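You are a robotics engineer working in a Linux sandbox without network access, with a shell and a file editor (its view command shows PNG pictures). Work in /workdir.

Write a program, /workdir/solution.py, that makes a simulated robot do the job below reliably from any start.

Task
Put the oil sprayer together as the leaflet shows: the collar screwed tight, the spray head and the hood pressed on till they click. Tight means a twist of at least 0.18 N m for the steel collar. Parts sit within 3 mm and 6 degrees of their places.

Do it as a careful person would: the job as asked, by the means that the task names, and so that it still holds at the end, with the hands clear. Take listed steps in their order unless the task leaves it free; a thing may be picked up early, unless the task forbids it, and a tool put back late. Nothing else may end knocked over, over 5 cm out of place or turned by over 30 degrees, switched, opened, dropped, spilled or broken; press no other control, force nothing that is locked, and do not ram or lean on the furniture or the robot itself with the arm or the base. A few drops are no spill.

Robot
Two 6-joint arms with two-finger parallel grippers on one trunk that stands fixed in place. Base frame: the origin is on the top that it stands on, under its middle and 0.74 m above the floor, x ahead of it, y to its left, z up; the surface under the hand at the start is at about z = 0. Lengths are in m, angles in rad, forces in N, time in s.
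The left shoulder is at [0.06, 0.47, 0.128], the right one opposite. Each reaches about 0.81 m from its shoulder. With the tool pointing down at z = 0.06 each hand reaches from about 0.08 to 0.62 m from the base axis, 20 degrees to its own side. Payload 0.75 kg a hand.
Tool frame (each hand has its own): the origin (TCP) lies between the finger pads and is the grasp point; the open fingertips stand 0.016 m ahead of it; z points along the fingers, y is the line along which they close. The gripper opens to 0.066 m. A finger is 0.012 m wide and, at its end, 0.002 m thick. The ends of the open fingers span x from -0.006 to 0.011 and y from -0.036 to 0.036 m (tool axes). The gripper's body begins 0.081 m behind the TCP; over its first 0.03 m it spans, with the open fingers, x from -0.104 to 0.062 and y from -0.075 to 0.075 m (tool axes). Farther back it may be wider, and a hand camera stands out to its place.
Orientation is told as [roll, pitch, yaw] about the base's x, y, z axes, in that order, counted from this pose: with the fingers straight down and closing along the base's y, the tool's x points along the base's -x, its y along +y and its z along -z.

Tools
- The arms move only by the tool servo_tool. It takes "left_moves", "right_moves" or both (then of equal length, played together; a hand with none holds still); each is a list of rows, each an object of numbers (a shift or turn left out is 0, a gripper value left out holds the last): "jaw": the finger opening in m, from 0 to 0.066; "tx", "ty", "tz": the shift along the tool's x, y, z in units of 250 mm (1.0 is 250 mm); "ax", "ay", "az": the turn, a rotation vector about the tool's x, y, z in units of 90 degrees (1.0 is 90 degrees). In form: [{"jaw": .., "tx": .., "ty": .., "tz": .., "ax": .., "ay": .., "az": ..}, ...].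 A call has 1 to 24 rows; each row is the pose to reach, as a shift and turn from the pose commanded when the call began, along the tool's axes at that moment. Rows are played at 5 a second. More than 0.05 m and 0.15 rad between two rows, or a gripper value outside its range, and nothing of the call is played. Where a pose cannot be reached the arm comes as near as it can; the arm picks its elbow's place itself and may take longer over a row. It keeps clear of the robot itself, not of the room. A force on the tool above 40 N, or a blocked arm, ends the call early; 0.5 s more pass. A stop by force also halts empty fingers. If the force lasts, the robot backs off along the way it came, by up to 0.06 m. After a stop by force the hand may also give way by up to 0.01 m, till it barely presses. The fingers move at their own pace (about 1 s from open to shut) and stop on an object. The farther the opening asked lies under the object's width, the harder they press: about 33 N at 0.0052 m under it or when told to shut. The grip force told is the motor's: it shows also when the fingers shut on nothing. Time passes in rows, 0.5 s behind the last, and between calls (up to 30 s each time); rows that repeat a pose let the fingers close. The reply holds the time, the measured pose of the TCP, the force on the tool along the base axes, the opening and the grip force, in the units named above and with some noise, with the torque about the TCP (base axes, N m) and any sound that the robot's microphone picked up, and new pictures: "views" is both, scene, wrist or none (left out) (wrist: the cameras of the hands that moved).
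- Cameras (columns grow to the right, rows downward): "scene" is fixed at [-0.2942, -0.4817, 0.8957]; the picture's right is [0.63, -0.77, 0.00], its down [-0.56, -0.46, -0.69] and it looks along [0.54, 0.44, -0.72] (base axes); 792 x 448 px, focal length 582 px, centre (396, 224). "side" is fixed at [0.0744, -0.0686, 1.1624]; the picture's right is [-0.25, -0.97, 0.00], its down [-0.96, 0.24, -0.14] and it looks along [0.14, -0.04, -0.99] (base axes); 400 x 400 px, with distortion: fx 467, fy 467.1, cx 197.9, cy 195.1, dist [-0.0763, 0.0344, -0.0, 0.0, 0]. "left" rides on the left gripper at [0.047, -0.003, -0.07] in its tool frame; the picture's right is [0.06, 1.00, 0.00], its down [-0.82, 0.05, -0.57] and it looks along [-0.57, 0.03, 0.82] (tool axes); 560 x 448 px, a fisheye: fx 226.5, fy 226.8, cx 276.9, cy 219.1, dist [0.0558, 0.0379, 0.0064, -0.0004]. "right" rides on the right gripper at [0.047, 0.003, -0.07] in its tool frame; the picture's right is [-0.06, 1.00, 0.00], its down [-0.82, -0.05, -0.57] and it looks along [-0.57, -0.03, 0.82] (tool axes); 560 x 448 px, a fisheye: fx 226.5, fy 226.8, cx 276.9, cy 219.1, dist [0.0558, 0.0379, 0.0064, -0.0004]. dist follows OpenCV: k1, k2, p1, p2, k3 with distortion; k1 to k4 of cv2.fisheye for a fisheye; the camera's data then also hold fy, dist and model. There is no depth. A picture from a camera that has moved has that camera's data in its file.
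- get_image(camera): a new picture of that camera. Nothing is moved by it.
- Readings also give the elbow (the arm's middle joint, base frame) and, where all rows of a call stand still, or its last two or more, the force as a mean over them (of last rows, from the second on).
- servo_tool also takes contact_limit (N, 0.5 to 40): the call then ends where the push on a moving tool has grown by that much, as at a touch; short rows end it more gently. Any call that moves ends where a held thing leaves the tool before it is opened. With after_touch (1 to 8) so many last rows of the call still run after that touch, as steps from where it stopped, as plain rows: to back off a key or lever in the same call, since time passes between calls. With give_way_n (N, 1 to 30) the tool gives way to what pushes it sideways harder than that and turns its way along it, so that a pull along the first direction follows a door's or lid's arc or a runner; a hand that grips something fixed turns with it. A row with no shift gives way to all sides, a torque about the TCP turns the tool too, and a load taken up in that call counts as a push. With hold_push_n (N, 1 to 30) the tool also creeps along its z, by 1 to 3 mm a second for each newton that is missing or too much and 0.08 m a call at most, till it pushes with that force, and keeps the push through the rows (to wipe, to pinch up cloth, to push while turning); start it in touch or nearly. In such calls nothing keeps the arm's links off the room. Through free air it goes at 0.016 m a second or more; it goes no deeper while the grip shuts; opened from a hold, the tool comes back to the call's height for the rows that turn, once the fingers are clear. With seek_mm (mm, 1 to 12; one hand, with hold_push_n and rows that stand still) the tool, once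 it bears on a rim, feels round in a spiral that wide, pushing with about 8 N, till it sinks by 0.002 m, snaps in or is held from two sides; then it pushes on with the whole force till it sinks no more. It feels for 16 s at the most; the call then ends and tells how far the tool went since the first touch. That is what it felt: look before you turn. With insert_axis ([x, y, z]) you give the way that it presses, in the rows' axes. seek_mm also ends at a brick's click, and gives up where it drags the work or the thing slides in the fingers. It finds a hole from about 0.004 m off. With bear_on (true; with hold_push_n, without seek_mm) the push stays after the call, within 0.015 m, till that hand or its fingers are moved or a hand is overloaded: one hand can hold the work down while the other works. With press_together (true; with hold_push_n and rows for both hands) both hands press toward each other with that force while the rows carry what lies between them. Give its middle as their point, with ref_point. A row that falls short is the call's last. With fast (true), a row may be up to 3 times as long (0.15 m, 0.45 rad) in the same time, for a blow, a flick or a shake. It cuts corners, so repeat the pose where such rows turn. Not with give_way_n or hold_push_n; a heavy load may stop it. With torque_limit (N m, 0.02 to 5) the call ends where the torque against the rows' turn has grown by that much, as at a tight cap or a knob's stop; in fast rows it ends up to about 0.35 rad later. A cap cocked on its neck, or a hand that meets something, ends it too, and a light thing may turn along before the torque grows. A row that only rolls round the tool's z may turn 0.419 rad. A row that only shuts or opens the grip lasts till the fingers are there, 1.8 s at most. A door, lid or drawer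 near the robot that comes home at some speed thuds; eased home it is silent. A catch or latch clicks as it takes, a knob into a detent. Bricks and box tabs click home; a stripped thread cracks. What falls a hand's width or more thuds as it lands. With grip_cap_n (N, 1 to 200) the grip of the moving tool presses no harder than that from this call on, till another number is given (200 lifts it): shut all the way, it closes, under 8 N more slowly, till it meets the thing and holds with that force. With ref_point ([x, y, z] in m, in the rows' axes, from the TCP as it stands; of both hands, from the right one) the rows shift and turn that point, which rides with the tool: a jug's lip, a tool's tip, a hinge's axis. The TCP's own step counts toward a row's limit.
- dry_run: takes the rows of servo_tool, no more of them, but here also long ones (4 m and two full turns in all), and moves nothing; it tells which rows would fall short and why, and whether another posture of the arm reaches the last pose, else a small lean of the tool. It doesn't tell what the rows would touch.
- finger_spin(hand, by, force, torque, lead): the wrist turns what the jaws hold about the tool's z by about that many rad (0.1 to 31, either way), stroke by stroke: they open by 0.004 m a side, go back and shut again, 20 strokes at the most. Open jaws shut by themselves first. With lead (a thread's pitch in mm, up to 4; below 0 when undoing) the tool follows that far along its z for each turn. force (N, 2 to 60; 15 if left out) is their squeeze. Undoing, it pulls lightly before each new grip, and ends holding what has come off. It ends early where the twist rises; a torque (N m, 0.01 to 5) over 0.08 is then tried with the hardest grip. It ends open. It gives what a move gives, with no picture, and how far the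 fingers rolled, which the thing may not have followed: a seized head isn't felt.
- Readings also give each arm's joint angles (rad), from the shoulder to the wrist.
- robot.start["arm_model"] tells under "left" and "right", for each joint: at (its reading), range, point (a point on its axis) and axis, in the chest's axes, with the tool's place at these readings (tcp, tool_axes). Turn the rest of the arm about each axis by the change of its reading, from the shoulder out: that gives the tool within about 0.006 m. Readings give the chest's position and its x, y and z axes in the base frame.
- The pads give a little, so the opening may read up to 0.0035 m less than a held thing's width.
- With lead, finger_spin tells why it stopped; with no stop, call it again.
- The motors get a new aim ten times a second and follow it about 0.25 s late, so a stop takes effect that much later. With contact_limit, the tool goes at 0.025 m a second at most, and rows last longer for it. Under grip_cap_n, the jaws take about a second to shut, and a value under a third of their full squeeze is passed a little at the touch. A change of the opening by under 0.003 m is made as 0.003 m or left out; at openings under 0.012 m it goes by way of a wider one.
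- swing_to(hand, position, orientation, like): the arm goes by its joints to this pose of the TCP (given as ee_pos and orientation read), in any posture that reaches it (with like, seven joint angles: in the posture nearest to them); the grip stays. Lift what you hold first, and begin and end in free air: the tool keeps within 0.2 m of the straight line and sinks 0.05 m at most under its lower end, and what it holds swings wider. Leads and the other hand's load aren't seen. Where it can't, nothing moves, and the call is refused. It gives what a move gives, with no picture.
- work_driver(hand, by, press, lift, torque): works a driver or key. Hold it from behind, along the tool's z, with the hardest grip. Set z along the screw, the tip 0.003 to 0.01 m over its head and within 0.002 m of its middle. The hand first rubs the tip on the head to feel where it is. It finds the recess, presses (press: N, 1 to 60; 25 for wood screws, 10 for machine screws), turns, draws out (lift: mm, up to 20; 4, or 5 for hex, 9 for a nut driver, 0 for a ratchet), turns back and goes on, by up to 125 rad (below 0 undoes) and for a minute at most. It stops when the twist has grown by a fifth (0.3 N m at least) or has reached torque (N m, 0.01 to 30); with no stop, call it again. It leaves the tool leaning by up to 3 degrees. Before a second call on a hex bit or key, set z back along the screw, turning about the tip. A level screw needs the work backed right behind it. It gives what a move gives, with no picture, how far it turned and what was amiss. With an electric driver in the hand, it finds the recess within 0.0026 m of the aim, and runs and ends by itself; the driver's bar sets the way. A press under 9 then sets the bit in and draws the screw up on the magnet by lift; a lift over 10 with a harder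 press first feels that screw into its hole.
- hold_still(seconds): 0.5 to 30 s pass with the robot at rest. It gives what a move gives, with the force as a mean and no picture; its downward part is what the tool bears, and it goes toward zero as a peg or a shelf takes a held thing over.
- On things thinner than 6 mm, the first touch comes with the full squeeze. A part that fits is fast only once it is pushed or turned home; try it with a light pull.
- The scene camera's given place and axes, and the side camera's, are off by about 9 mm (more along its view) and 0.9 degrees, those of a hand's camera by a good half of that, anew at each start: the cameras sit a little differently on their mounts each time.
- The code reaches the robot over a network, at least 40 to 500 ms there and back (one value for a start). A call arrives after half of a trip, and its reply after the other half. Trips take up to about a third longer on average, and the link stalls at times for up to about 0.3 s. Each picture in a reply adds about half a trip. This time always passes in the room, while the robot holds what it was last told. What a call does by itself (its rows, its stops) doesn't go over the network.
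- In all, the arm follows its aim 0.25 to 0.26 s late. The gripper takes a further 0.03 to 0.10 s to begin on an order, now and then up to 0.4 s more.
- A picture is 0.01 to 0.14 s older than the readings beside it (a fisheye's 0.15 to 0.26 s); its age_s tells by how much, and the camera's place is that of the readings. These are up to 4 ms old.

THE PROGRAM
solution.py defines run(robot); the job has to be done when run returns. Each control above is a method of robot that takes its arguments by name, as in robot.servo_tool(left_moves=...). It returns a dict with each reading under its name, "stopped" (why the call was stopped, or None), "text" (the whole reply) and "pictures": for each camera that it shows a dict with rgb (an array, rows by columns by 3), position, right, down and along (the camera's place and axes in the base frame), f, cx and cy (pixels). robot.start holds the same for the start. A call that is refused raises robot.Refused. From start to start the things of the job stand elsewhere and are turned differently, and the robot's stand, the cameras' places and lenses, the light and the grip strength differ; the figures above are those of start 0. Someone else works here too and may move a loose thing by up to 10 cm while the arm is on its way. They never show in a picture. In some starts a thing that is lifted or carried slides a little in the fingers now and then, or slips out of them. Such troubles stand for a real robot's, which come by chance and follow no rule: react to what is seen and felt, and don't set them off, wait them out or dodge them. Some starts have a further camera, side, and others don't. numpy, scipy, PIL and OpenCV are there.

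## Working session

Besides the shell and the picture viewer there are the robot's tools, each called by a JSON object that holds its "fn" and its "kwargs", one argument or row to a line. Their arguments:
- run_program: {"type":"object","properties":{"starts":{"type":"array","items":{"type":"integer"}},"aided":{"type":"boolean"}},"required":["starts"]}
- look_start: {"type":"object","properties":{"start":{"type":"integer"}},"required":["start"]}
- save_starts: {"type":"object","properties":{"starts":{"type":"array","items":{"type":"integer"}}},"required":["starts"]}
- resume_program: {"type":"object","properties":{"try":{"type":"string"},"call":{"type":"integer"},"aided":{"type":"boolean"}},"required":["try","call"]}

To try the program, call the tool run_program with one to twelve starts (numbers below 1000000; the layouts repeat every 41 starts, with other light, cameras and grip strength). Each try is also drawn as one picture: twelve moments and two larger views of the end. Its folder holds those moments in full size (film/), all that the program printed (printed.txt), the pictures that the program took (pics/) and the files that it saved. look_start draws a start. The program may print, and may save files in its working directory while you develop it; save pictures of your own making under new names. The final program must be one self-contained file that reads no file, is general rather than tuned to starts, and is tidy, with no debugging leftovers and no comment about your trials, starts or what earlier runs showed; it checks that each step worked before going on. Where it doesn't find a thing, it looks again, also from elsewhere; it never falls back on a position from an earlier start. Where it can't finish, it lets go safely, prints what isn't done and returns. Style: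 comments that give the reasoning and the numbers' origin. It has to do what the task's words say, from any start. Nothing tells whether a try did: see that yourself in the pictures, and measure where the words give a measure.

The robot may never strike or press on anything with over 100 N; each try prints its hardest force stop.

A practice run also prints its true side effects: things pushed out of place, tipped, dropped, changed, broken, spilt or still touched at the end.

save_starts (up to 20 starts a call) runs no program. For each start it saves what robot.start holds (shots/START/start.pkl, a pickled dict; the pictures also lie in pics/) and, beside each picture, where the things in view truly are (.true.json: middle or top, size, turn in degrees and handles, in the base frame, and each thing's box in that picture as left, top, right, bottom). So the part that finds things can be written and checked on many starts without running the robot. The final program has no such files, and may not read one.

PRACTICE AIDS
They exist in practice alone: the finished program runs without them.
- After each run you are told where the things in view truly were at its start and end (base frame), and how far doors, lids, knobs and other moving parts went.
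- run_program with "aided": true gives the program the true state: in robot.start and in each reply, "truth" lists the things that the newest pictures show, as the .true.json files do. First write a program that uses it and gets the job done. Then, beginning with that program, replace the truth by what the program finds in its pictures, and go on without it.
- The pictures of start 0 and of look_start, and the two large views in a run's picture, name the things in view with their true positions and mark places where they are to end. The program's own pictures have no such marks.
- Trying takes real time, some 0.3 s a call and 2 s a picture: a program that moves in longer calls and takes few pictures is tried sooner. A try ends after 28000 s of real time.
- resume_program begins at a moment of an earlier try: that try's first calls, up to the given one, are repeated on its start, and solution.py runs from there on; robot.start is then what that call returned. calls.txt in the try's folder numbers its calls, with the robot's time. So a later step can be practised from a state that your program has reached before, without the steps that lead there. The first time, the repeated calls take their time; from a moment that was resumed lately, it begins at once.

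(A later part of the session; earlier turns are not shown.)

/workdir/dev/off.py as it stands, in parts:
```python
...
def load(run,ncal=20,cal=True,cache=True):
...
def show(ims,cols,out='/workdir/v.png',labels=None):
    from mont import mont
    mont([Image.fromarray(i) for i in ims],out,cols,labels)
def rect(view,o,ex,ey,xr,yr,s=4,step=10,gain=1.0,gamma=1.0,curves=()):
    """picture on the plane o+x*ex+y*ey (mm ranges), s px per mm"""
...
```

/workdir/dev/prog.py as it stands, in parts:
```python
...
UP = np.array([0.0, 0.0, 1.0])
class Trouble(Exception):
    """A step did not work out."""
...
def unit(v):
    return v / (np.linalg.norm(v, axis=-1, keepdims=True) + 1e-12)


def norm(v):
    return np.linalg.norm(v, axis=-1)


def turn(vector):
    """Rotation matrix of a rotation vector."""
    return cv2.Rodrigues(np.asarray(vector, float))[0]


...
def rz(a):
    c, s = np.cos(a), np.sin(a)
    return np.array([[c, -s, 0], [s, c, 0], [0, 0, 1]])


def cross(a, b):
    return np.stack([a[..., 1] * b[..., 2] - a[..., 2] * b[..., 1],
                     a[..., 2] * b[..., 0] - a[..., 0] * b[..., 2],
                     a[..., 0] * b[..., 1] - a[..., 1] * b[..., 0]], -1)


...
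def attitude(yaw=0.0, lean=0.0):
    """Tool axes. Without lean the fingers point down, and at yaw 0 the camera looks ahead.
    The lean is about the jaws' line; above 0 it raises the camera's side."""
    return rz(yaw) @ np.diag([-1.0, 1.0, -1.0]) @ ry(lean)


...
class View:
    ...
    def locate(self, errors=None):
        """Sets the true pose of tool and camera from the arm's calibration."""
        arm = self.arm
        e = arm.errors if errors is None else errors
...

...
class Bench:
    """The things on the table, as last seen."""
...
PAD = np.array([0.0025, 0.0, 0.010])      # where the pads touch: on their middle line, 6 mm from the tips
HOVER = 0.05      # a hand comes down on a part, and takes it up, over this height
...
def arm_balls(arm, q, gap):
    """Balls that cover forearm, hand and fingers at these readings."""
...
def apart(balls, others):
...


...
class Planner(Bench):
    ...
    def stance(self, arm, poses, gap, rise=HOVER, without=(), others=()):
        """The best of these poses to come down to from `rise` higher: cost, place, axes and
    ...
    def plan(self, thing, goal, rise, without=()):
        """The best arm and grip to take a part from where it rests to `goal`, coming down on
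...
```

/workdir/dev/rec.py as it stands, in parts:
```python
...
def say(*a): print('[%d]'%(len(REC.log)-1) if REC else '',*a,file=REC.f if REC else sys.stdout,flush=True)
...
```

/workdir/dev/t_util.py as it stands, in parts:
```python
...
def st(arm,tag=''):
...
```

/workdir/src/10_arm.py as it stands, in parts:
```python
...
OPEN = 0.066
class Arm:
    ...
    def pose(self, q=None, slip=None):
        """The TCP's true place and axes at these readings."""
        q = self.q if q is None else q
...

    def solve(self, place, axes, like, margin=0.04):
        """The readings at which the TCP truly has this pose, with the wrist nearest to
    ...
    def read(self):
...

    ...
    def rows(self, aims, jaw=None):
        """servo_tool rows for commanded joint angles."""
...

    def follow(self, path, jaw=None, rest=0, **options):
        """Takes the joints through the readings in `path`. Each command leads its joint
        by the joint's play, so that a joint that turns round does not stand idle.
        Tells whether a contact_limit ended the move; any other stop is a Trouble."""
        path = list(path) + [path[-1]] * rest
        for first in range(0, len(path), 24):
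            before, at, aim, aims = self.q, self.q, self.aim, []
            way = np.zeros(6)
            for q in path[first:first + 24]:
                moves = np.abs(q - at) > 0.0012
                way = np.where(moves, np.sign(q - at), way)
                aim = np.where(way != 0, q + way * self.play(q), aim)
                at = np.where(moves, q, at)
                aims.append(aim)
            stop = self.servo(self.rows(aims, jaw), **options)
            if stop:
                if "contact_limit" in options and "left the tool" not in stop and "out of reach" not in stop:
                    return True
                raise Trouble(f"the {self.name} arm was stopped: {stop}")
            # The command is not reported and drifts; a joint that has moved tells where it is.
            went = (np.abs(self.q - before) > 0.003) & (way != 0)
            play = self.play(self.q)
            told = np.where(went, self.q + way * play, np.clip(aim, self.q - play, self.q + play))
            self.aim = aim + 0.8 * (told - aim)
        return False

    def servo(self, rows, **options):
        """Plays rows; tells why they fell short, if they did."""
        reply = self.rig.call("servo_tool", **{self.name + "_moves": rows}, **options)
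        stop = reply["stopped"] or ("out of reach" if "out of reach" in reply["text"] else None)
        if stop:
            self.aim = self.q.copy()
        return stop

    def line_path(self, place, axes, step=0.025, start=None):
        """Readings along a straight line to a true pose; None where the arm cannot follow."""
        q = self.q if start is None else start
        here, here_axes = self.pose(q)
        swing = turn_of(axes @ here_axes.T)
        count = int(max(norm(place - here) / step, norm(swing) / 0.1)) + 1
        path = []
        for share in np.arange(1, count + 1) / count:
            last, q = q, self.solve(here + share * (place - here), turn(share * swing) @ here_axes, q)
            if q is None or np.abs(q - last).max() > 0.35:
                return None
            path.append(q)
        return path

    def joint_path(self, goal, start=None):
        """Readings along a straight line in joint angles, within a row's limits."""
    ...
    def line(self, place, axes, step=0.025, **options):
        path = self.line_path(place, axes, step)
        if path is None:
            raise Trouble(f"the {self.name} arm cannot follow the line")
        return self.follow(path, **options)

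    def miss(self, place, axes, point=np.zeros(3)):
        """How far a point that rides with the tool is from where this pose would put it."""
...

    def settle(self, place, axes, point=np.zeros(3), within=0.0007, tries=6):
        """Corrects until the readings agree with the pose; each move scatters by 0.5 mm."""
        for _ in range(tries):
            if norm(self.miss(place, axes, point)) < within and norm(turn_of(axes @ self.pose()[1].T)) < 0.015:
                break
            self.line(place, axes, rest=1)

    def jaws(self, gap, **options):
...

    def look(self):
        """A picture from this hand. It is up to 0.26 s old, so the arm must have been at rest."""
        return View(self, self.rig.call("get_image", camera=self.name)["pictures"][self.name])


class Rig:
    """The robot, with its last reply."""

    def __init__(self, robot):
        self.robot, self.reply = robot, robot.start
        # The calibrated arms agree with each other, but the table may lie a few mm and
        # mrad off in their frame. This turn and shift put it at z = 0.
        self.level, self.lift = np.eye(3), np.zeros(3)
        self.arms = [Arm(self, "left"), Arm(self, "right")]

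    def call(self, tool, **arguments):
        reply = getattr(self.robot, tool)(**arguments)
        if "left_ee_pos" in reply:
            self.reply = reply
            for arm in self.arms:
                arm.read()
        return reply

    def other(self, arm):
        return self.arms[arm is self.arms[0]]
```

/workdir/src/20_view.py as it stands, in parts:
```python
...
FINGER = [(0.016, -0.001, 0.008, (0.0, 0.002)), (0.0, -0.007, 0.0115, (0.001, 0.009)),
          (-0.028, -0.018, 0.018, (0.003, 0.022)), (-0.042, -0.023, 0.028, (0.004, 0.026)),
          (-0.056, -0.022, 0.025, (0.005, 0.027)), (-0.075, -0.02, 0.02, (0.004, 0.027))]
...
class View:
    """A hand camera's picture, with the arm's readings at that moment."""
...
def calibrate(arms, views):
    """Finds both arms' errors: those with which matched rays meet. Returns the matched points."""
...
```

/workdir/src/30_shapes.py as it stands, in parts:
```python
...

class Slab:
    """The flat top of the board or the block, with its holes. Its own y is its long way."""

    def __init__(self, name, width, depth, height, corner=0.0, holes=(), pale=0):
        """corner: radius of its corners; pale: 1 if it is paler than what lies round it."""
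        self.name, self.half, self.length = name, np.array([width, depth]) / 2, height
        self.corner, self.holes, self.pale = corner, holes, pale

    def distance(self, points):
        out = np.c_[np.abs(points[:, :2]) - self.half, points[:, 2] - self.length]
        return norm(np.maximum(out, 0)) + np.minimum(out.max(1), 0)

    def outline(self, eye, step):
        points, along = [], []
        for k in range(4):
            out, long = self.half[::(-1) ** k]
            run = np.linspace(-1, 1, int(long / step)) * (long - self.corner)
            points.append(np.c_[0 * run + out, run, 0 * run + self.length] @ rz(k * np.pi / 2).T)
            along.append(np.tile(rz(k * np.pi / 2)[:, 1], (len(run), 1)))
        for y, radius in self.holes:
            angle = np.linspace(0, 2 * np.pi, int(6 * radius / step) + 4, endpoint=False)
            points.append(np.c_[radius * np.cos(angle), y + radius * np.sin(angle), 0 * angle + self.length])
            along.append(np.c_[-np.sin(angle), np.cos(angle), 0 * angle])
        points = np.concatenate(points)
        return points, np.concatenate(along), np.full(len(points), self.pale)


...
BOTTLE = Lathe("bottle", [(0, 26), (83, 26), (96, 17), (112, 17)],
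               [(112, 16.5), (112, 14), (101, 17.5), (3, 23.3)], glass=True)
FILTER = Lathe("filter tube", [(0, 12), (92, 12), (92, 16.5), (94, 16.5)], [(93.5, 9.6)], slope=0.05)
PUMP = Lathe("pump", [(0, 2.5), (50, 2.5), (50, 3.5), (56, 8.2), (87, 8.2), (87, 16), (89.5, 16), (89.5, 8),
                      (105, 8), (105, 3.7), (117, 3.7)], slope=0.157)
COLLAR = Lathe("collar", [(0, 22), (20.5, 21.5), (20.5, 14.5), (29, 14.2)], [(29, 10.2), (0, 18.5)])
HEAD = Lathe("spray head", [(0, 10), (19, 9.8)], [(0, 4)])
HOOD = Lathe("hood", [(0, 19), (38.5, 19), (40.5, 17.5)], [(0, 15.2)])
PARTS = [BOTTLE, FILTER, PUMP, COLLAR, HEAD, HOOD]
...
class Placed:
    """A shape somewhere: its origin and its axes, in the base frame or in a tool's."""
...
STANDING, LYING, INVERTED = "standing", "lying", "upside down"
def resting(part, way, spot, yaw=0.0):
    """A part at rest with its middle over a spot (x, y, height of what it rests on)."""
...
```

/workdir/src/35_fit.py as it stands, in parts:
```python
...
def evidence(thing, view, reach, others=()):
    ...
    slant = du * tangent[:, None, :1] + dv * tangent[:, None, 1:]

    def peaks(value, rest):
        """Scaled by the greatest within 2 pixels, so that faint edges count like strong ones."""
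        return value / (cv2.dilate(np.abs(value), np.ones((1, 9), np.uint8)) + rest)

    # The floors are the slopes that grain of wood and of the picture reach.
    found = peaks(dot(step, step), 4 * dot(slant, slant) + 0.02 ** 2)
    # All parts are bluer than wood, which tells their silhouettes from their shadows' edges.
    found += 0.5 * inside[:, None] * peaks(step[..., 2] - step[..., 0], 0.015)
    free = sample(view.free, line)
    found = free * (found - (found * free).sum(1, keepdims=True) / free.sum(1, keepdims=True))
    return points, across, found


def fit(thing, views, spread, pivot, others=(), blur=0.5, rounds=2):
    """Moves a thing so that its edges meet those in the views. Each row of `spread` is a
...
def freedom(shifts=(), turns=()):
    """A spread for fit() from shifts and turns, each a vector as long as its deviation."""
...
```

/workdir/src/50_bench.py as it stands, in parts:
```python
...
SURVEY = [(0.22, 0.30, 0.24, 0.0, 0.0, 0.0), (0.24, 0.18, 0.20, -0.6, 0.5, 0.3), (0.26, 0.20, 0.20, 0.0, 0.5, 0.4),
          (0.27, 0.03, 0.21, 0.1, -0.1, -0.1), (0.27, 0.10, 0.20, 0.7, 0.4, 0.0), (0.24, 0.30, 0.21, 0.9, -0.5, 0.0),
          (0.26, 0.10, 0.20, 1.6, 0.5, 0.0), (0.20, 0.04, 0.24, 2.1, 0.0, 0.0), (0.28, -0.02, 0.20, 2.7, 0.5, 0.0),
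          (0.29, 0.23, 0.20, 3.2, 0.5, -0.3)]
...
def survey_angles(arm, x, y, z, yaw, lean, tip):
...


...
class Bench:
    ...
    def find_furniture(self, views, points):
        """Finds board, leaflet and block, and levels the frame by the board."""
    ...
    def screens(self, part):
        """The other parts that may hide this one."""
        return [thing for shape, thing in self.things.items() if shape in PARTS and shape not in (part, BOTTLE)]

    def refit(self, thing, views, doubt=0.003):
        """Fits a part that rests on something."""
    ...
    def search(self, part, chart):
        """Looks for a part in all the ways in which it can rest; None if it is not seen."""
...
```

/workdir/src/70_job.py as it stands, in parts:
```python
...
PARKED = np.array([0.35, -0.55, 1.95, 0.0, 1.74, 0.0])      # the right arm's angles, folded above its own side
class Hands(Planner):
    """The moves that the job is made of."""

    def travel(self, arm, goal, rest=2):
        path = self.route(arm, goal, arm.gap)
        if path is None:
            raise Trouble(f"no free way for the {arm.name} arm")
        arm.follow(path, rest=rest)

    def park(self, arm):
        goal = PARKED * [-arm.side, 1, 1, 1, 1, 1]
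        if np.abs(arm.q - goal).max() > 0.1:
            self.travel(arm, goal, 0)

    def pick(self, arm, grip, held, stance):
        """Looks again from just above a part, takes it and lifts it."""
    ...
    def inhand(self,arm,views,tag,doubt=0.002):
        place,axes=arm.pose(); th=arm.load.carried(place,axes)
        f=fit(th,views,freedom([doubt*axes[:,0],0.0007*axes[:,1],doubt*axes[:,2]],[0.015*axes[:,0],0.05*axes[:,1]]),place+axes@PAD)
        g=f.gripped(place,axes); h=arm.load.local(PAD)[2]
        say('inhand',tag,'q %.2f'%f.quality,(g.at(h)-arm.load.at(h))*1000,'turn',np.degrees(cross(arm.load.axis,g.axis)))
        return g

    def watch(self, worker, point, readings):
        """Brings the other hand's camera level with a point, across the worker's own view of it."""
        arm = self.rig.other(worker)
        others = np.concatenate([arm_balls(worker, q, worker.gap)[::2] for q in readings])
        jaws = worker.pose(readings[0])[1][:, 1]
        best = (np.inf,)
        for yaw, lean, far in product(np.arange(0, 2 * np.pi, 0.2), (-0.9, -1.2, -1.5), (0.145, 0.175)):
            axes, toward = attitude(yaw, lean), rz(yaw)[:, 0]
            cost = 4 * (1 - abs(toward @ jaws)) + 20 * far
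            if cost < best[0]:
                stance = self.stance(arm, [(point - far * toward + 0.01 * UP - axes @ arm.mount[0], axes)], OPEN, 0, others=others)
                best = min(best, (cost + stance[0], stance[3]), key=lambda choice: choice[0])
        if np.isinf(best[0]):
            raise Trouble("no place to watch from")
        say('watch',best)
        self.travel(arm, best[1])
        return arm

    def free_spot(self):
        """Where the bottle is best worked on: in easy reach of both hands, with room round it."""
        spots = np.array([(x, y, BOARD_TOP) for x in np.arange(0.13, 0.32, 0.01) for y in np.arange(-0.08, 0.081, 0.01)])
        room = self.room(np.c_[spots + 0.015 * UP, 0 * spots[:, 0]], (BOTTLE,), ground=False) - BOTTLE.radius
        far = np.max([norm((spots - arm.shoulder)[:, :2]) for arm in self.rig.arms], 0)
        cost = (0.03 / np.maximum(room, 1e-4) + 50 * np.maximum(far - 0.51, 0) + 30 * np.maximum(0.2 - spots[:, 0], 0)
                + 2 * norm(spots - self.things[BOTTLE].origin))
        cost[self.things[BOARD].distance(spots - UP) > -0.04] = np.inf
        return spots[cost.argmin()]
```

View /workdir/v.png

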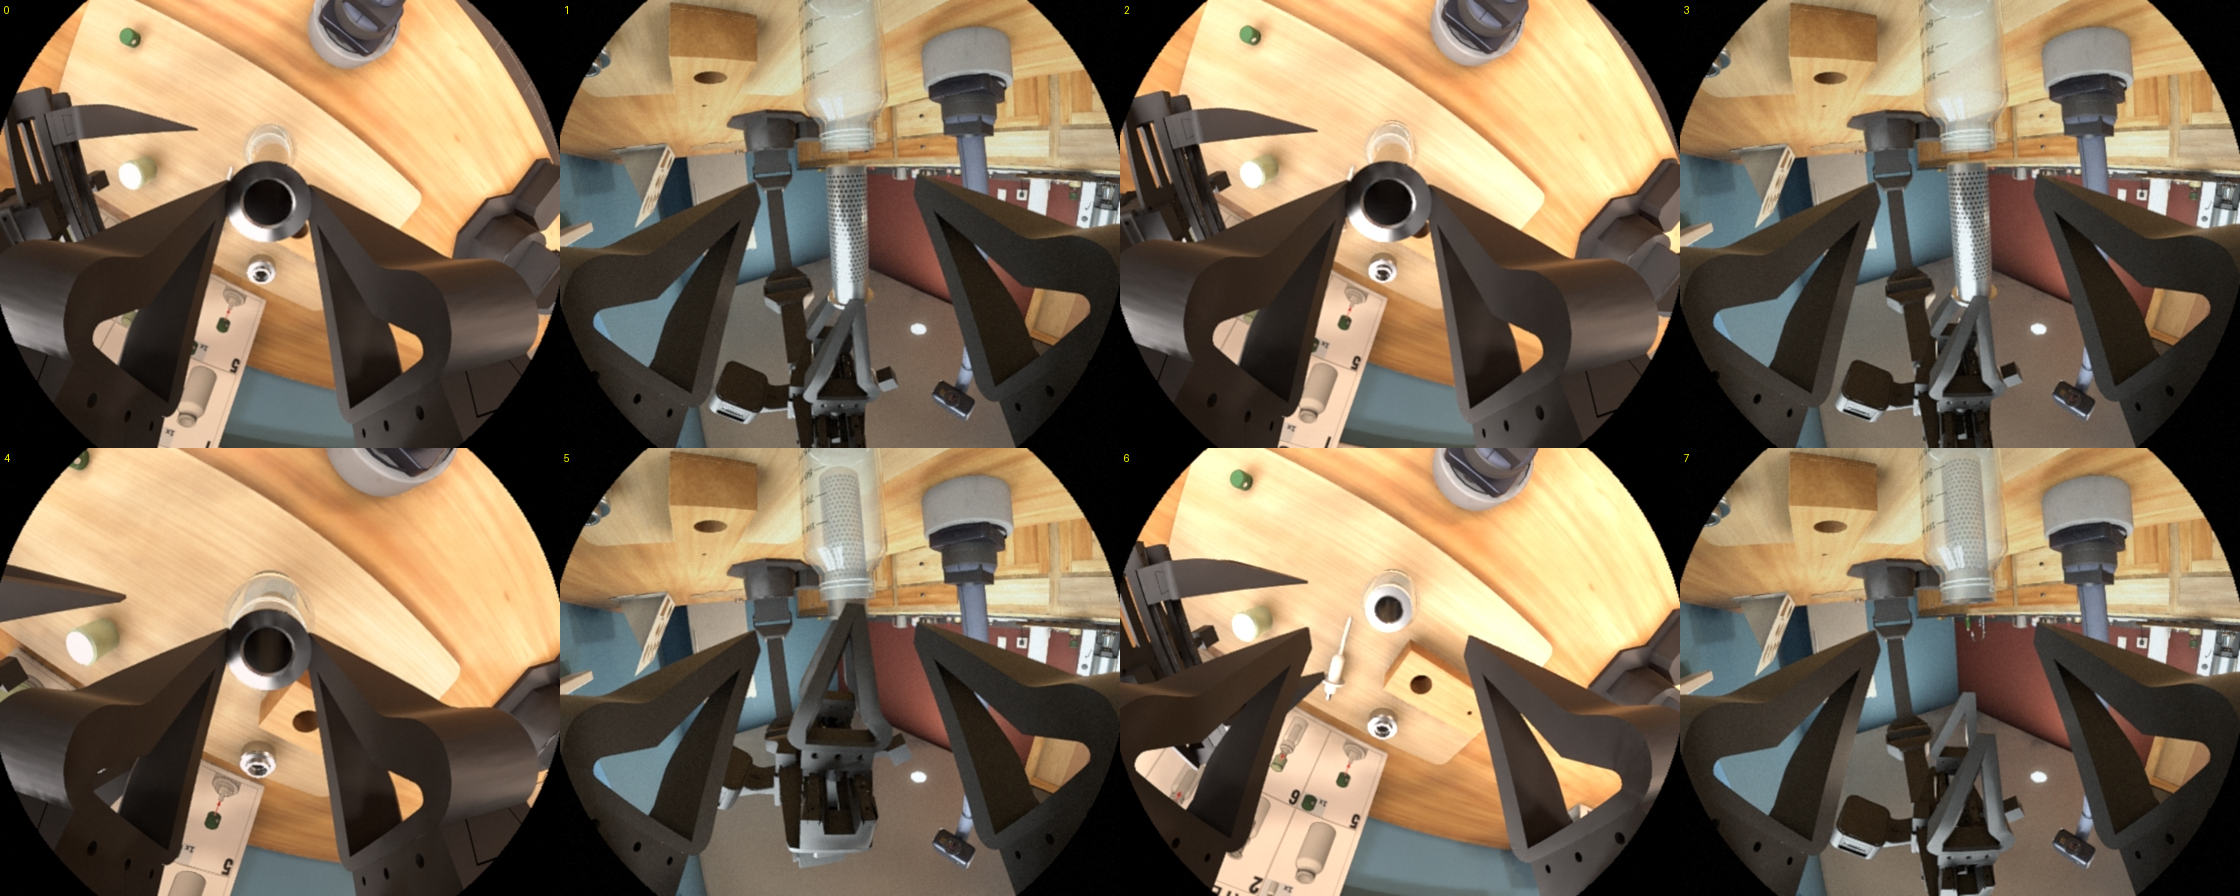

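```bash
cd /workdir && python3 - <<'E'
p='src/10_arm.py'; t=open(p).read()
old=t[t.index('    def follow(self'):t.index('    def servo(self')]
new='''    def follow(self, path, jaw=None, **options):
        """Takes the joints through the readings in `path`. Each command leads its joint by
        the joint's play, so that a joint that turns round does not stand idle. At the end
        the lead is taken back, or the arm would creep on by 0.3 mm a second."""
        for first in range(0, len(path), 22):
            before, at, aim, aims = self.q, self.q, self.aim, []
            way = np.zeros(6)
            for q in path[first:first + 22]:
                moves = np.abs(q - at) > 0.0012
                way = np.where(moves, np.sign(q - at), way)
                aim = np.where(way != 0, q + way * self.play(q), aim)
                at = np.where(moves, q, at)
                aims.append(aim)
            eased = np.where(way != 0, q, aim)
            self.servo(self.rows(aims + [aim, eased], jaw), **options)
            # The command is not reported and drifts; a joint that has moved tells where it is.
            went = (np.abs(self.q - before) > 0.003) & (way != 0)
            play = self.play(self.q)
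            self.aim = eased + 0.8 * (np.where(went, self.q, np.clip(eased, self.q - play, self.q + play)) - eased)

'''
t=t.replace(old,new)
old=t[t.index('    def servo(self'):t.index('    def line_path')]
new='''    def servo(self, rows, **options):
        reply = self.rig.call("servo_tool", **{self.name + "_moves": rows}, **options)
        stop = reply["stopped"] or ("out of reach" if "out of reach" in reply["text"] else None)
        if stop:
            self.aim = self.q.copy()
            raise Trouble(f"the {self.name} arm was stopped: {stop}")
        return reply

'''
t=t.replace(old,new)
t=t.replace("        return self.follow(path, **options)","        self.follow(path, **options)").replace("self.line(place, axes, rest=1)","self.line(place, axes)")
old=t[t.index('    def look(self'):t.index('class Rig')]
new='''    def look(self):
        """A picture from this hand, with the readings of that moment."""
        return View(self, self.servo([dict(tz=0.0)], views="wrist")["pictures"][self.name])


'''
t=t.replace(old,new)
open(p,'w').write(t)

p='src/20_view.py'; t=open(p).read()
open(p,'w').write(t)

p='src/30_shapes.py'; t=open(p).read()
t=t.replace('''class Slab:''','''class Stack:
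    """The bottle with the parts that are on it, each with the height of its foot."""

    def __init__(self, seats):
        self.name, self.seats = "bottle", seats
        self.length = max(seat + part.length for part, seat in seats.items())

    def distance(self, points):
        return np.min([part.distance(points - seat * UP) for part, seat in self.seats.items()], 0)

    def meets(self, eye, points, reach=1.0, but=None):
        return np.any([part.meets(eye - seat * UP, points - seat * UP, reach) & (part is not but) & (not part.glass)
                       for part, seat in self.seats.items()], 0)

    def outline(self, eye, step):
        edges = []
        for part, seat in self.seats.items():
            points, along, inside = part.outline(eye - seat * UP, step)
            seen = ~self.meets(eye, points + seat * UP, but=part)
            edges.append((points[seen] + seat * UP, along[seen], inside[seen]))
        return [np.concatenate(column) for column in zip(*edges)]


class Fingers:
    """A hand's two fingers, as something that hides a part from the other hand's camera."""

    def __init__(self, gap):
        self.gap = gap

    def meets(self, eye, points):
        at = points + np.arange(0, 0.06, 0.001)[:, None, None] * unit(eye - points)
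        z, x0, x1, y0, y1 = np.array([(z, x0, x1, *ys) for z, x0, x1, ys in FINGER[::-1]]).T
        x0, x1, y0, y1 = (np.interp(at[..., 2], z, edge) for edge in (x0, x1, y0, y1))
        out = np.abs(at[..., 1]) - self.gap / 2
        return ((at[..., 2] < z[-1] + 0.001) & (at[..., 0] > x0 - 0.001) & (at[..., 0] < x1 + 0.001)
                & (out > y0) & (out < y1 + 0.001)).any(0)


class Slab:''')
open(p,'w').write(t)

p='src/35_fit.py'; t=open(p).read()
t=t.replace('''    # All parts are bluer than wood, which tells their silhouettes from their shadows' edges.
    found += 0.5 * inside[:, None] * peaks''','''    # All parts are bluer than wood, which tells their silhouettes from their shadows' edges.
    before_wood = unit(points - view.centre)[:, 2] < -0.4
    found += 0.5 * (inside * before_wood)[:, None] * peaks''')
open(p,'w').write(t)

p='src/70_job.py'; t=open(p).read()
t=t.replace("def travel(self, arm, goal, rest=2):","def travel(self, arm, goal):").replace("arm.follow(path, rest=rest)","arm.follow(path)").replace("self.travel(arm, goal, 0)","self.travel(arm, goal)").replace(", rest=2)",")")
old=t[t.index('    def watch(self'):t.index('    def free_spot')]
new='''    def lookouts(self, arm, point, others):
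        """Two postures in which a hand's camera is level with a point and sees it from
        directions well apart. `others`: balls to keep clear of."""
        found = []
        for yaw, lean, far in product(np.arange(0, 2 * np.pi, 0.2), (-0.9, -1.2, -1.5), (0.135, 0.165)):
            axes = attitude(yaw, lean)
            place = point - far * rz(yaw)[:, 0] + 0.01 * UP - axes @ arm.mount[0]
            cost, _, _, q = self.stance(arm, [(place, axes)], OPEN, 0, others=others)
            if q is not None:
                found.append((cost + 30 * far, yaw, q))
        if not found:
            raise Trouble("there is no place to watch from")
        first, second = min(product(found, repeat=2),
                            key=lambda two: two[0][0] + two[1][0] + 1.5 / (np.sin(two[0][1] - two[1][1]) ** 2 + 0.05))
        say('lookouts',first,second)
        return sorted((first[2], second[2]), key=lambda q: norm(q - arm.q))

'''
t=t.replace(old,new)
open(p,'w').write(t)
E
cat > dev/t4.py <<'E'
SEAT={BOTTLE:0.0,FILTER:0.020,PUMP:0.027,COLLAR:0.105,HEAD:0.136,HOOD:0.119}
ENTRY={FILTER:0.112,PUMP:0.114,COLLAR:0.144,HEAD:0.144,HOOD:0.155}
def survey(rig):
    views=[]
    for arm in rig.arms: arm.follow(arm.joint_path(PARKED*[-arm.side,1,1,1,1,1]))
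    for arm in rig.arms:
        for s in SURVEY:
            arm.follow(arm.joint_path(survey_angles(arm,*s))); views.append(arm.look())
        arm.follow(arm.joint_path(PARKED*[-arm.side,1,1,1,1,1]))
    pts,good=calibrate(rig.arms,views)
    return views,pts
def begin(robot):
    rig=Rig(robot); views,pts=survey(rig); J=Hands(rig); ch=J.find_furniture(views,pts)
    for part in (HOOD,HEAD,FILTER,BOTTLE,PUMP,COLLAR):
        J.things[part],m=J.search(part,ch)
    return J
def shift(J,part,goal):
    c,arm,grip,held,a,b=J.plan(J.things[part],goal,HOVER); say('shift',part.name,goal.origin,c,arm.name)
    J.park(J.rig.other(arm)); J.pick(arm,grip,held,a); J.travel(arm,b[3])
    arm.line(b[1]+0.01*UP,b[2],0.012); arm.line(b[1]+0.0005*UP,b[2],0.004); st(arm,'down')
    arm.jaws(grip.opening); arm.load=None; arm.line(b[1]+HOVER*UP,b[2],0.012,jaw=OPEN)
    f=J.refit(goal,[arm.look()],0.002); say('set down q %.2f'%f.quality,(f.origin-goal.origin)*1000); J.things[part]=f
def fingers(arm): return Placed(Fingers(arm.gap),*arm.pose())
def nudge(J,view,others):
    s=J.things[BOTTLE]; f=fit(s,[view],freedom(np.diag([0.003,0.003,0.002])),s.at(0.11),others)
    view.centre=view.centre+s.origin-f.origin; say('nudge q %.2f'%f.quality,(f.origin-s.origin)*1000); return view
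def bring(J,part):
    foot=J.things[BOTTLE].origin; goal=Placed(part,foot+SEAT[part]*UP,np.eye(3)); rise=ENTRY[part]+0.012-SEAT[part]
    c,arm,grip,held,a,b=J.plan(J.things[part],goal,rise,[BOTTLE]); say('mount',part.name,c,arm.name,grip.height,held.axis)
    w=J.rig.other(arm); J.park(w); J.pick(arm,grip,held,a)
    J.travel(arm,b[3]); arm.settle(b[1]+(rise-grip.drop)*UP,b[2])
    others=np.concatenate([arm_balls(arm,q,arm.gap)[::2] for q in (b[3],arm.solve(b[1],b[2],b[3]))])
    sides=[]
    for q in J.lookouts(w,foot+ENTRY[part]*UP,others):
        J.travel(w,q); v=w.look(); sides.append(nudge(J,v,[fingers(arm)])); st(arm,'worker')
    own=arm.look()
    for nm,vs in(('own',[own]),('s1',sides[:1]),('s2',sides[1:]),('both',sides)):
        g=J.inhand(arm,vs,nm)
    arm.load=g
    axes=turn(cross(arm.pose()[1]@g.axis,UP))@arm.pose()[1]; place=goal.origin-axes@g.origin
    arm.line(place+(rise-0.008)*UP,axes,0.004); arm.settle(place+(rise-0.008)*UP,axes,g.origin,0.0005); J.inhand(arm,[nudge(J,w.look(),[fingers(arm)])],'aimed')
    return arm,w,grip,goal,place,axes,rise
def drop_in(J,part,deeper=0.0):
    arm,w,grip,goal,place,axes,rise=bring(J,part)
    arm.line(place+(grip.drop+0.008)*UP,axes,0.005); say('miss',arm.miss(place+(grip.drop+0.008)*UP,axes)*1000)
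    arm.line(place+(grip.drop-deeper)*UP,axes,0.003); st(arm,'in'); say('miss',arm.miss(place+grip.drop*UP,axes)*1000); J.inhand(arm,[nudge(J,w.look(),[fingers(arm)])],'in')
    arm.jaws(grip.opening+0.004); arm.load=None; arm.line(place+(grip.drop+0.06)*UP,axes,0.012,jaw=OPEN); own=arm.look(); side=nudge(J,w.look(),[])
    f=fit(goal,[own,side],freedom(np.diag([0.002,0.002,0.003]),[[0.02,0,0],[0,0.02,0]]),goal.at(part.length),[J.things[BOTTLE]])
    say('seated q %.2f'%f.quality,(f.at(part.length)-goal.at(part.length))*1000,f.axis)
    s=J.things[BOTTLE]; J.things[BOTTLE]=Placed(Stack({**s.shape.seats,part:SEAT[part]}),s.origin,s.axes)
    J.park(w); J.park(arm)
@recorded
def run(robot):
    J=begin(robot)
    shift(J,BOTTLE,resting(BOTTLE,STANDING,J.free_spot()))
    s=J.things[BOTTLE]; J.things[BOTTLE]=Placed(Stack({BOTTLE:0.0}),s.origin,s.axes)
    drop_in(J,FILTER); drop_in(J,PUMP); drop_in(J,COLLAR)
E
python3 - <<'E'
p='/workdir/src/70_job.py'; t=open(p).read()
t=t.replace("place+axes@PAD)\n","place+axes@PAD,[Placed(Fingers(arm.gap),place,axes)] if views[0].arm is not arm else [])\n")
open(p,'w').write(t)
p='/workdir/src/50_bench.py'; t=open(p).read()
t=t.replace("if shape in PARTS and shape not in (part, BOTTLE)]","if shape in PARTS[1:] and shape is not part]")
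open(p,'w').write(t)
E
sed -i '/^NAT/d;/^def go/,+3d' dev/t_util.py; cat dev/t_util.py; python3 build.py dev/rec.py dev/t_util.py dev/t4.py
```

```text
def radial(arm,p): return np.arctan2(p[1]-arm.shoulder[1],p[0]-arm.shoulder[0])
lean=attitude
def st(arm,tag=''):
    p,R=arm.pose(); say(tag,arm.name,'p',p*1000,'z',R[:,2],'gap',round(arm.gap*1000,1),'f',arm.force,'grip',arm.rig.reply[arm.name+'_grasp_force'])
```

{"fn": "run_program", "kwargs": {
  "starts": [0,26,8,22]
}}

```text
start 0: the program ran to its end; ended at 220 s after 91 calls; force stops 0; side effects: os filter is still touched; picture: runs/012_start0/film.png
truly, at the start (base frame, m): glass sprayer bottle middle [0.216, -0.158, 0.068], turned 66.0 degrees; steel filter tube middle [0.287, 0.172, 0.059], turned 145.0 degrees; white spray pump middle [0.287, -0.007, 0.023], turned 102.0 degrees; steel collar middle [0.342, 0.096, 0.027], turned 8.0 degrees; green spray head middle [0.154, -0.223, 0.022], turned 167.0 degrees; pale green hood middle [0.3, -0.129, 0.032], turned 102.0 degrees; drying block middle [0.243, 0.13, 0.032], turned -89.0 degrees
truly, at the end (base frame, m): glass sprayer bottle middle [0.178, 0.003, 0.068], turned 81.0 degrees; steel filter tube middle [0.178, 0.004, 0.182], turned 175.0 degrees; white spray pump middle [0.287, -0.007, 0.023], turned 102.0 degrees; steel collar middle [0.342, 0.096, 0.027], turned 8.0 degrees; green spray head middle [0.154, -0.223, 0.022], turned 167.0 degrees; pale green hood middle [0.3, -0.129, 0.032], turned 102.0 degrees; small maple board middle [0.246, -0.035, 0.006], turned -89.0 degrees; drying block middle [0.243, 0.13, 0.032], turned -89.0 degrees; oil sprayer leaflet middle [0.507, -0.062, 0.133], turned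 -90.0 degrees
EXC 
  File "solution.py", line 1210, in bring
    J.travel(w,q); v=w.look(); sides.append(nudge(J,v,[fingers(arm)])); st(arm,'worker')
    ~~~~~~~~^^^^^
  File "solution.py", line 1067, in travel
    raise Trouble(f"no free way for the {arm.name} arm")
<run_path>.Trouble: no free way for the right arm

start 26: the program ran to its end; ended at 363 s after 170 calls; force stops 0; side effects: os collar is still touched; picture: runs/012_start26/film.png
truly, at the start (base frame, m): glass sprayer bottle middle [0.316, -0.149, 0.068], turned -148.0 degrees; steel filter tube middle [0.443, 0.021, 0.059], turned 158.0 degrees; white spray pump middle [0.35, -0.072, 0.023], turned -57.0 degrees; steel collar middle [0.449, -0.152, 0.027], turned -172.0 degrees; green spray head middle [0.293, 0.027, 0.022], turned -164.0 degrees; pale green hood middle [0.414, -0.057, 0.032], turned -162.0 degrees; drying block middle [0.35, 0.095, 0.032], turned -90.0 degrees; small maple board middle [0.351, -0.07, 0.006], turned -90.0 degrees; oil sprayer leaflet middle [0.62, -0.019, 0.133], turned -92.0 degrees
truly, at the end (base frame, m): glass sprayer bottle middle [0.259, -0.018, 0.068], turned -163.0 degrees; steel filter tube middle [0.259, -0.017, 0.079], turned 127.0 degrees; white spray pump middle [0.259, -0.018, 0.099], turned 164.0 degrees; steel collar middle [0.26, -0.018, 0.181], turned 98.0 degrees; green spray head middle [0.293, 0.027, 0.022], turned -164.0 degrees; pale green hood middle [0.414, -0.057, 0.032], turned -162.0 degrees; drying block middle [0.35, 0.095, 0.032], turned -90.0 degrees; small maple board middle [0.351, -0.07, 0.006], turned -90.0 degrees; oil sprayer leaflet middle [0.62, -0.019, 0.133], turned -92.0 degrees
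EXC ^
  File "solution.py", line 1210, in bring
    J.travel(w,q); v=w.look(); sides.append(nudge(J,v,[fingers(arm)])); st(arm,'worker')
    ~~~~~~~~^^^^^
  File "solution.py", line 1067, in travel
    raise Trouble(f"no free way for the {arm.name} arm")
<run_path>.Trouble: no free way for the left arm

start 8: the program ran to its end; ended at 192 s after 90 calls; force stops 0; side effects: os filter is still touched; picture: runs/012_start8/film.png
truly, at the start (base frame, m): glass sprayer bottle middle [0.26, -0.079, 0.068], turned -42.0 degrees; steel filter tube middle [0.316, 0.024, 0.059], turned -80.0 degrees; white spray pump middle [0.389, 0.058, 0.023], turned 11.0 degrees; steel collar middle [0.424, -0.046, 0.027], turned -14.0 degrees; green spray head middle [0.239, 0.075, 0.022], turned 98.0 degrees; pale green hood middle [0.399, -0.174, 0.032], turned 48.0 degrees; drying block middle [0.308, 0.115, 0.032], turned -90.0 degrees; small maple board middle [0.308, -0.05, 0.006], turned -90.0 degrees; oil sprayer leaflet middle [0.57, 0.003, 0.133], turned -88.0 degrees
truly, at the end (base frame, m): glass sprayer bottle middle [0.215, -0.01, 0.068], turned -72.0 degrees; steel filter tube middle [0.216, -0.008, 0.184], turned -95.0 degrees; white spray pump middle [0.389, 0.058, 0.023], turned 11.0 degrees; steel collar middle [0.424, -0.046, 0.027], turned -14.0 degrees; green spray head middle [0.239, 0.075, 0.022], turned 98.0 degrees; pale green hood middle [0.399, -0.174, 0.032], turned 48.0 degrees; small maple board middle [0.308, -0.05, 0.006], turned -90.0 degrees; drying block middle [0.308, 0.115, 0.032], turned -90.0 degrees; oil sprayer leaflet middle [0.57, 0.003, 0.133], turned -88.0 degrees
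EXC 
  File "solution.py", line 1210, in bring
    J.travel(w,q); v=w.look(); sides.append(nudge(J,v,[fingers(arm)])); st(arm,'worker')
    ~~~~~~~~^^^^^
  File "solution.py", line 1067, in travel
    raise Trouble(f"no free way for the {arm.name} arm")
<run_path>.Trouble: no free way for the right arm

start 22: the program ran to its end; ended at 236 s after 101 calls; force stops 0; side effects: none; picture: runs/012_start22/film.png
truly, at the start (base frame, m): glass sprayer bottle middle [0.22, -0.165, 0.068], turned -88.0 degrees; steel filter tube middle [0.298, 0.149, 0.059], turned 71.0 degrees; white spray pump middle [0.285, 0.022, 0.023], turned -21.0 degrees; steel collar middle [0.301, -0.084, 0.027], turned 136.0 degrees; green spray head middle [0.136, 0.085, 0.022], turned 176.0 degrees; pale green hood middle [0.349, -0.004, 0.032], turned -85.0 degrees; drying block middle [0.248, 0.165, 0.032], turned -89.0 degrees; small maple board middle [0.252, 0.0, 0.006], turned -89.0 degrees; oil sprayer leaflet middle [0.521, 0.015, 0.133], turned -93.0 degrees
truly, at the end (base frame, m): glass sprayer bottle middle [0.196, -0.022, 0.068], turned -119.0 degrees; steel filter tube middle [0.196, -0.021, 0.079], turned 93.0 degrees; white spray pump middle [0.285, 0.022, 0.023], turned -21.0 degrees; steel collar middle [0.301, -0.084, 0.027], turned 136.0 degrees; green spray head middle [0.136, 0.085, 0.022], turned 176.0 degrees; pale green hood middle [0.349, -0.004, 0.032], turned -85.0 degrees; drying block middle [0.248, 0.165, 0.032], turned -89.0 degrees
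EXC                                  ~~~~~~^^^^^^^^^^^^^^^^^
  File "solution.py", line 1079, in pick
    self.travel(arm, top)
    ~~~~~~~~~~~^^^^^^^^^^
  File "solution.py", line 1067, in travel
    raise Trouble(f"no free way for the {arm.name} arm")
<run_path>.Trouble: no free way for the right arm
```

```bash
cd /workdir && grep -v "^ " runs/012_start26/out.txt | grep -v "worker\| at \|gripped [lr]\|^$" | cut -c1-200; for s in 0 8 22; do echo; grep "lookouts\|nudge\|inhand [sb]\|mount\|seated\|miss" runs/012_start$s/out.txt | cut -c1-230; done
```

```text
[46] shift bottle [ 0.26  -0.02   0.012] 0.6103513386964371 right
[48] pick bottle q 0.16 [-0.253  -0.045  -0.5977] standing
[50] pick bottle q 0.15 [-0.0905  0.1114  0.5997] standing
[56] inhand gripped q 0.19 [-0.2905  0.2697 -1.2524] turn [ 0.1455 -0.2234  0.    ]
[58] inhand lifted q 0.22 [-0.3012  0.2444 -1.1903] turn [ 0.0627 -0.421   0.    ]
[61] down right p [261.0441 -17.2364 126.0032] z [-0.0005  0.0009 -1.    ] gap 33.3 f [ 1.6  2.4 -1. ] grip 33.5
[64] set down q 0.16 [-0.0656  1.4747  0.4183]
[64] mount filter tube 1.7187589024842993 left 0.087 [-0.342   0.     -0.9397]
[67] pick filter tube q 0.48 [ 0.6639 -0.4295  0.7424] standing
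[69] pick filter tube q 0.46 [-0.2293  0.1692  0.1961] standing
[78] inhand gripped q 0.39 [-3.217   0.1641 -4.4174] turn [-0.7137 -1.6955  0.2598]
[80] inhand lifted q 0.41 [-2.7183  0.2131 -5.2598] turn [-0.4773 -1.501   0.1737]
[87] lookouts (np.float64(5.058057287058087), np.float64(1.2000000000000002), array([ 1.1034, -0.071 ,  2.4058, -0.2498, -0.4206,  0.2004])) (np.float64(5.216289157848481), np.float64(2.6), array([ 0.
[89] nudge q 0.17 [-0.527   0.2935  1.6631]
[92] nudge q 0.14 [-0.5176 -0.1075  1.0003]
[93] inhand own q 0.31 [-2.5305  0.2748 -5.1887] turn [-0.608   0.6204  0.2213]
[93] inhand s1 q 0.24 [-3.5939 -0.2836 -1.5493] turn [ 1.585  -3.3218 -0.5769]
[93] inhand s2 q 0.23 [1.6348 0.6257 1.4911] turn [ 0.3806  0.4473 -0.1385]
[93] inhand both q 0.17 [-1.421   1.5047 -3.3908] turn [ 0.0583  0.3632 -0.0212]
[101] nudge q 0.17 [-1.6764  0.4775  1.0128]
[101] inhand aimed q 0.23 [-0.7869  0.6334 -0.3136] turn [ 0.1905  0.1712 -0.0705]
[102] miss [-0.2067  0.0285  2.0124]
[103] in left p [259.3217 -18.4184 142.7548] z [ 0.0948 -0.341  -0.9353] gap 29.2 f [  5.1 -12.1   3.2] grip 32.7
[103] miss [-1.1811  0.746  -1.7666]
[104] nudge q 0.13 [-1.1102 -0.5295  1.2698]
[104] inhand in q 0.21 [-1.1121 -0.282   0.3899] turn [ 0.1537 -0.0203 -0.0571]
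[108] nudge q 0.12 [-3.8417  1.6274  2.6839]
[108] seated q 0.22 [-0.5922 -0.0254  5.1795] [-0.0015  0.0069  1.    ]
[112] mount pump 2.360289021515235 right 0.099 [-0.6428  0.     -0.766 ]
[115] pick pump q 0.41 [ 0.0289  0.0855 -0.4265] lying
[117] pick pump q 0.38 [-0.0022  0.004   0.0006] lying
[122] inhand gripped q 0.41 [1.0143 0.3697 0.2775] turn [ 0.297  -0.4752 -0.2492]
[124] inhand lifted q 0.38 [1.0171 0.4075 0.2394] turn [ 0.315  -0.3017 -0.2643]
[131] lookouts (np.float64(4.92353726342545), np.float64(3.8000000000000003), array([-0.6991,  0.7574,  1.204 , -1.3511,  1.762 ,  1.9129])) (np.float64(4.878628610635227), np.float64(5.2), array([-1.
[134] nudge q 0.20 [1.7311 0.3585 0.7245]
[137] nudge q 0.15 [-0.5805 -0.517  -0.3116]
[138] inhand own q 0.34 [ 1.6612  0.3077 -2.0162] turn [ 0.3212 -1.268  -0.2695]
[138] inhand s1 q 0.29 [3.7214 0.5898 0.2993] turn [ 0.2496  0.504  -0.2094]
[138] inhand s2 q 0.22 [ 2.1552 -0.314   1.217 ] turn [ 0.1144 -0.1724 -0.096 ]
[138] inhand both q 0.23 [2.4937 0.0738 1.5226] turn [ 0.4645 -0.0985 -0.3898]
[146] nudge q 0.14 [-0.4542 -0.7792 -0.3633]
[146] inhand aimed q 0.22 [-0.4225  0.4437  0.0667] turn [-0.3257 -0.1455  0.2703]
[147] miss [ 0.5542 -1.2586 -0.4392]
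[148] in right p [257.2774 -21.5184 150.2393] z [ 0.3096  0.56   -0.7685] gap 14.6 f [-0.6 -0.9 -3.4] grip 32.7
[148] miss [ 1.0526 -0.1918  1.2203]
[149] nudge q 0.15 [-1.9486  1.9206  2.4289]
[149] inhand in q 0.17 [ 0.3539 -0.1535  1.8349] turn [ 0.1574  0.1489 -0.1296]
[153] nudge q 0.15 [-0.9363 -0.2123  1.4575]
[153] seated q 0.22 [-0.7178  1.5149 -1.8073] [-0.0066  0.0167  0.9998]
[156] mount collar 1.677583771942373 right 0.0095 [ 0.  0. -1.]
[158] pick collar q 0.22 [-0.4477  0.0246 -1.3183] standing
[160] pick collar q 0.20 [-0.186   0.1875  0.4466] standing
[163] inhand gripped q 0.23 [ 0.3205  0.3389 -0.7984] turn [-0.1845  0.3916 -0.    ]
[165] inhand lifted q 0.27 [ 0.1321  0.3859 -0.532 ] turn [0.0184 0.2151 0.    ]
[167] lookouts (np.float64(5.533590300397908), np.float64(3.8000000000000003), array([-0.6992,  0.7174,  1.1723, -1.3648,  1.7727,  1.8406])) (np.float64(6.341835734837831), np.float64(5.4), array([-1
[170] nudge q 0.24 [2.977  1.2434 1.3462]
[170] Traceback (most recent call last):
<run_path>.Trouble: no free way for the left arm
[170] real time 525

[67] mount filter tube 1.7430194155206544 left 0.087 [ 0.1736  0.     -0.9848]
[88] lookouts (np.float64(5.072039081920407), np.float64(1.2000000000000002), array([ 1.4403, -0.0881,  2.4178,  0.5246, -0.4615, -0.3511])) (np.float64(5.42826677960864), np.float64(2.8000000000000003), array([ 0.8651,  0.7014,  
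[91] nudge q 0.17 [-1.4813 -1.5302  0.3123]
    J.travel(w,q); v=w.look(); sides.append(nudge(J,v,[fingers(arm)])); st(arm,'worker')

[64] mount filter tube 1.6470767951031187 left 0.087 [-0.1736  0.     -0.9848]
[88] lookouts (np.float64(5.096224566237429), np.float64(1.2000000000000002), array([ 1.2535, -0.0946,  2.4309,  0.175 , -0.3827, -0.1626])) (np.float64(5.250905506101875), np.float64(2.8000000000000003), array([ 0.7735,  0.775 , 
[90] nudge q 0.14 [ 1.1431 -0.4786  0.0585]
    J.travel(w,q); v=w.look(); sides.append(nudge(J,v,[fingers(arm)])); st(arm,'worker')

[62] mount filter tube 1.7117601737585142 left 0.087 [-0.1736  0.     -0.9848]
[81] lookouts (np.float64(5.220751978894356), np.float64(1.4000000000000001), array([ 1.1134, -0.1265,  2.4609, -0.5833, -0.414 ,  0.4199])) (np.float64(5.278965196197936), np.float64(2.8000000000000003), array([ 0.7796,  0.6896, 
[84] nudge q 0.13 [-3.0469 -0.9438  1.1282]
[87] nudge q 0.14 [-2.8369 -0.4584  0.248 ]
[88] inhand s1 q 0.17 [-4.1471 -0.6812  2.0376] turn [ 0.5794  0.3931 -0.1022]
[88] inhand s2 q 0.19 [-1.3995  0.8996 -2.0179] turn [ 0.4284  1.6474 -0.0755]
[88] inhand both q 0.18 [-2.8599  1.5692 -0.6765] turn [-0.2522  0.0432  0.0445]
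[90] nudge q 0.12 [-3.551  -0.1926 -0.1624]
[91] miss [-0.8648 -0.3206  0.0388]
[92] miss [-0.7545 -0.4888 -0.8737]
[93] nudge q 0.15 [-4.2814 -0.5132 -0.9491]
[97] nudge q 0.13 [-1.8169 -0.6281  2.315 ]
[97] seated q 0.25 [-0.5422  0.9183  1.643 ] [ 0.0155 -0.0009  0.9999]
[101] mount pump 3.1757407141672873 right 0.099 [ 0.866  0.    -0.5  ]
```

```bash
cd /workdir && grep -h " at \|gripped [lr]" runs/012_start26/out.txt runs/012_start8/out.txt | cut -c1-150; cat > /tmp/x.py <<'E'
import sys; sys.path.insert(0,'/workdir/dev')
from off import *
rig,views,pts=load('012_start26')
B=Bench(rig); B.find_furniture(views[:20],pts)
for v in views: v.locate()
V={v.k:v for v in views}
o=np.array([0.2597,-0.0185,0.0125]); ims=[]
for k in(89,108,137,153,170):
    v=V[k]; ex=unit(cross(UP,v.centre-o)); ims.append(rect(v,o,ex,-UP,(-32,32),(-185,-65),s=5,step=10))
show(ims,5)
E
python3 /tmp/x.py
```

```text
[54] at right p [ 316.7939 -148.3921  126.1874] z [-0.0027 -0.0004 -1.    ] gap 51.0 f [ 0.   1.  -0.7] grip 0.2
[55] gripped right p [ 316.7819 -148.2934  126.3787] z [-0.0026 -0.0004 -1.    ] gap 33.3 f [-0.5 -0.4 -1.3] grip 33.0
[76] at left p [440.8601  18.886  106.5965] z [ 0.2351 -0.2331 -0.9436] gap 51.0 f [-2.2  1.4 -4.2] grip 0.1
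[77] gripped left p [441.0311  19.0126 106.9582] z [ 0.2364 -0.232  -0.9436] gap 29.2 f [-4.8  7.6 -0.1] grip 33.0
[120] at right p [309.032  -98.0901  37.1778] z [ 0.565   0.3398 -0.7519] gap 34.0 f [ 2.2  0.7 -0.9] grip 0.0
[121] gripped right p [308.6785 -99.1363  36.516 ] z [ 0.5619  0.3346 -0.7565] gap 14.6 f [-0.5 -4.6  0.2] grip 33.1
[161] at right p [ 446.2358 -152.4924   33.2713] z [ 0.0016 -0.0003 -1.    ] gap 61.5 f [ 4.2  2.9 -2.5] grip 0.1
[162] gripped right p [ 446.1379 -153.0834   33.5809] z [ 0.0016 -0.0032 -1.    ] gap 42.5 f [-4.1 -3.1 -0.2] grip 32.3
[54] at right p [264.5965 -77.2272 125.3385] z [ 0.0001 -0.0004 -1.    ] gap 51.0 f [-0.2 -0.7 -2. ] grip 0.0
[55] gripped right p [264.6986 -77.1205 125.4413] z [ 0.0001 -0.0004 -1.    ] gap 32.8 f [ 0.1 -0.1 -0.1] grip 33.4
[77] at left p [320.9138  21.9607 107.2381] z [ 0.0868 -0.1432 -0.9859] gap 51.0 f [-6.1 10.3 -4.8] grip 0.1
[78] gripped left p [320.8199  21.6653 107.6473] z [ 0.0855 -0.1451 -0.9857] gap 28.6 f [-2.   3.8  0.3] grip 33.4
```

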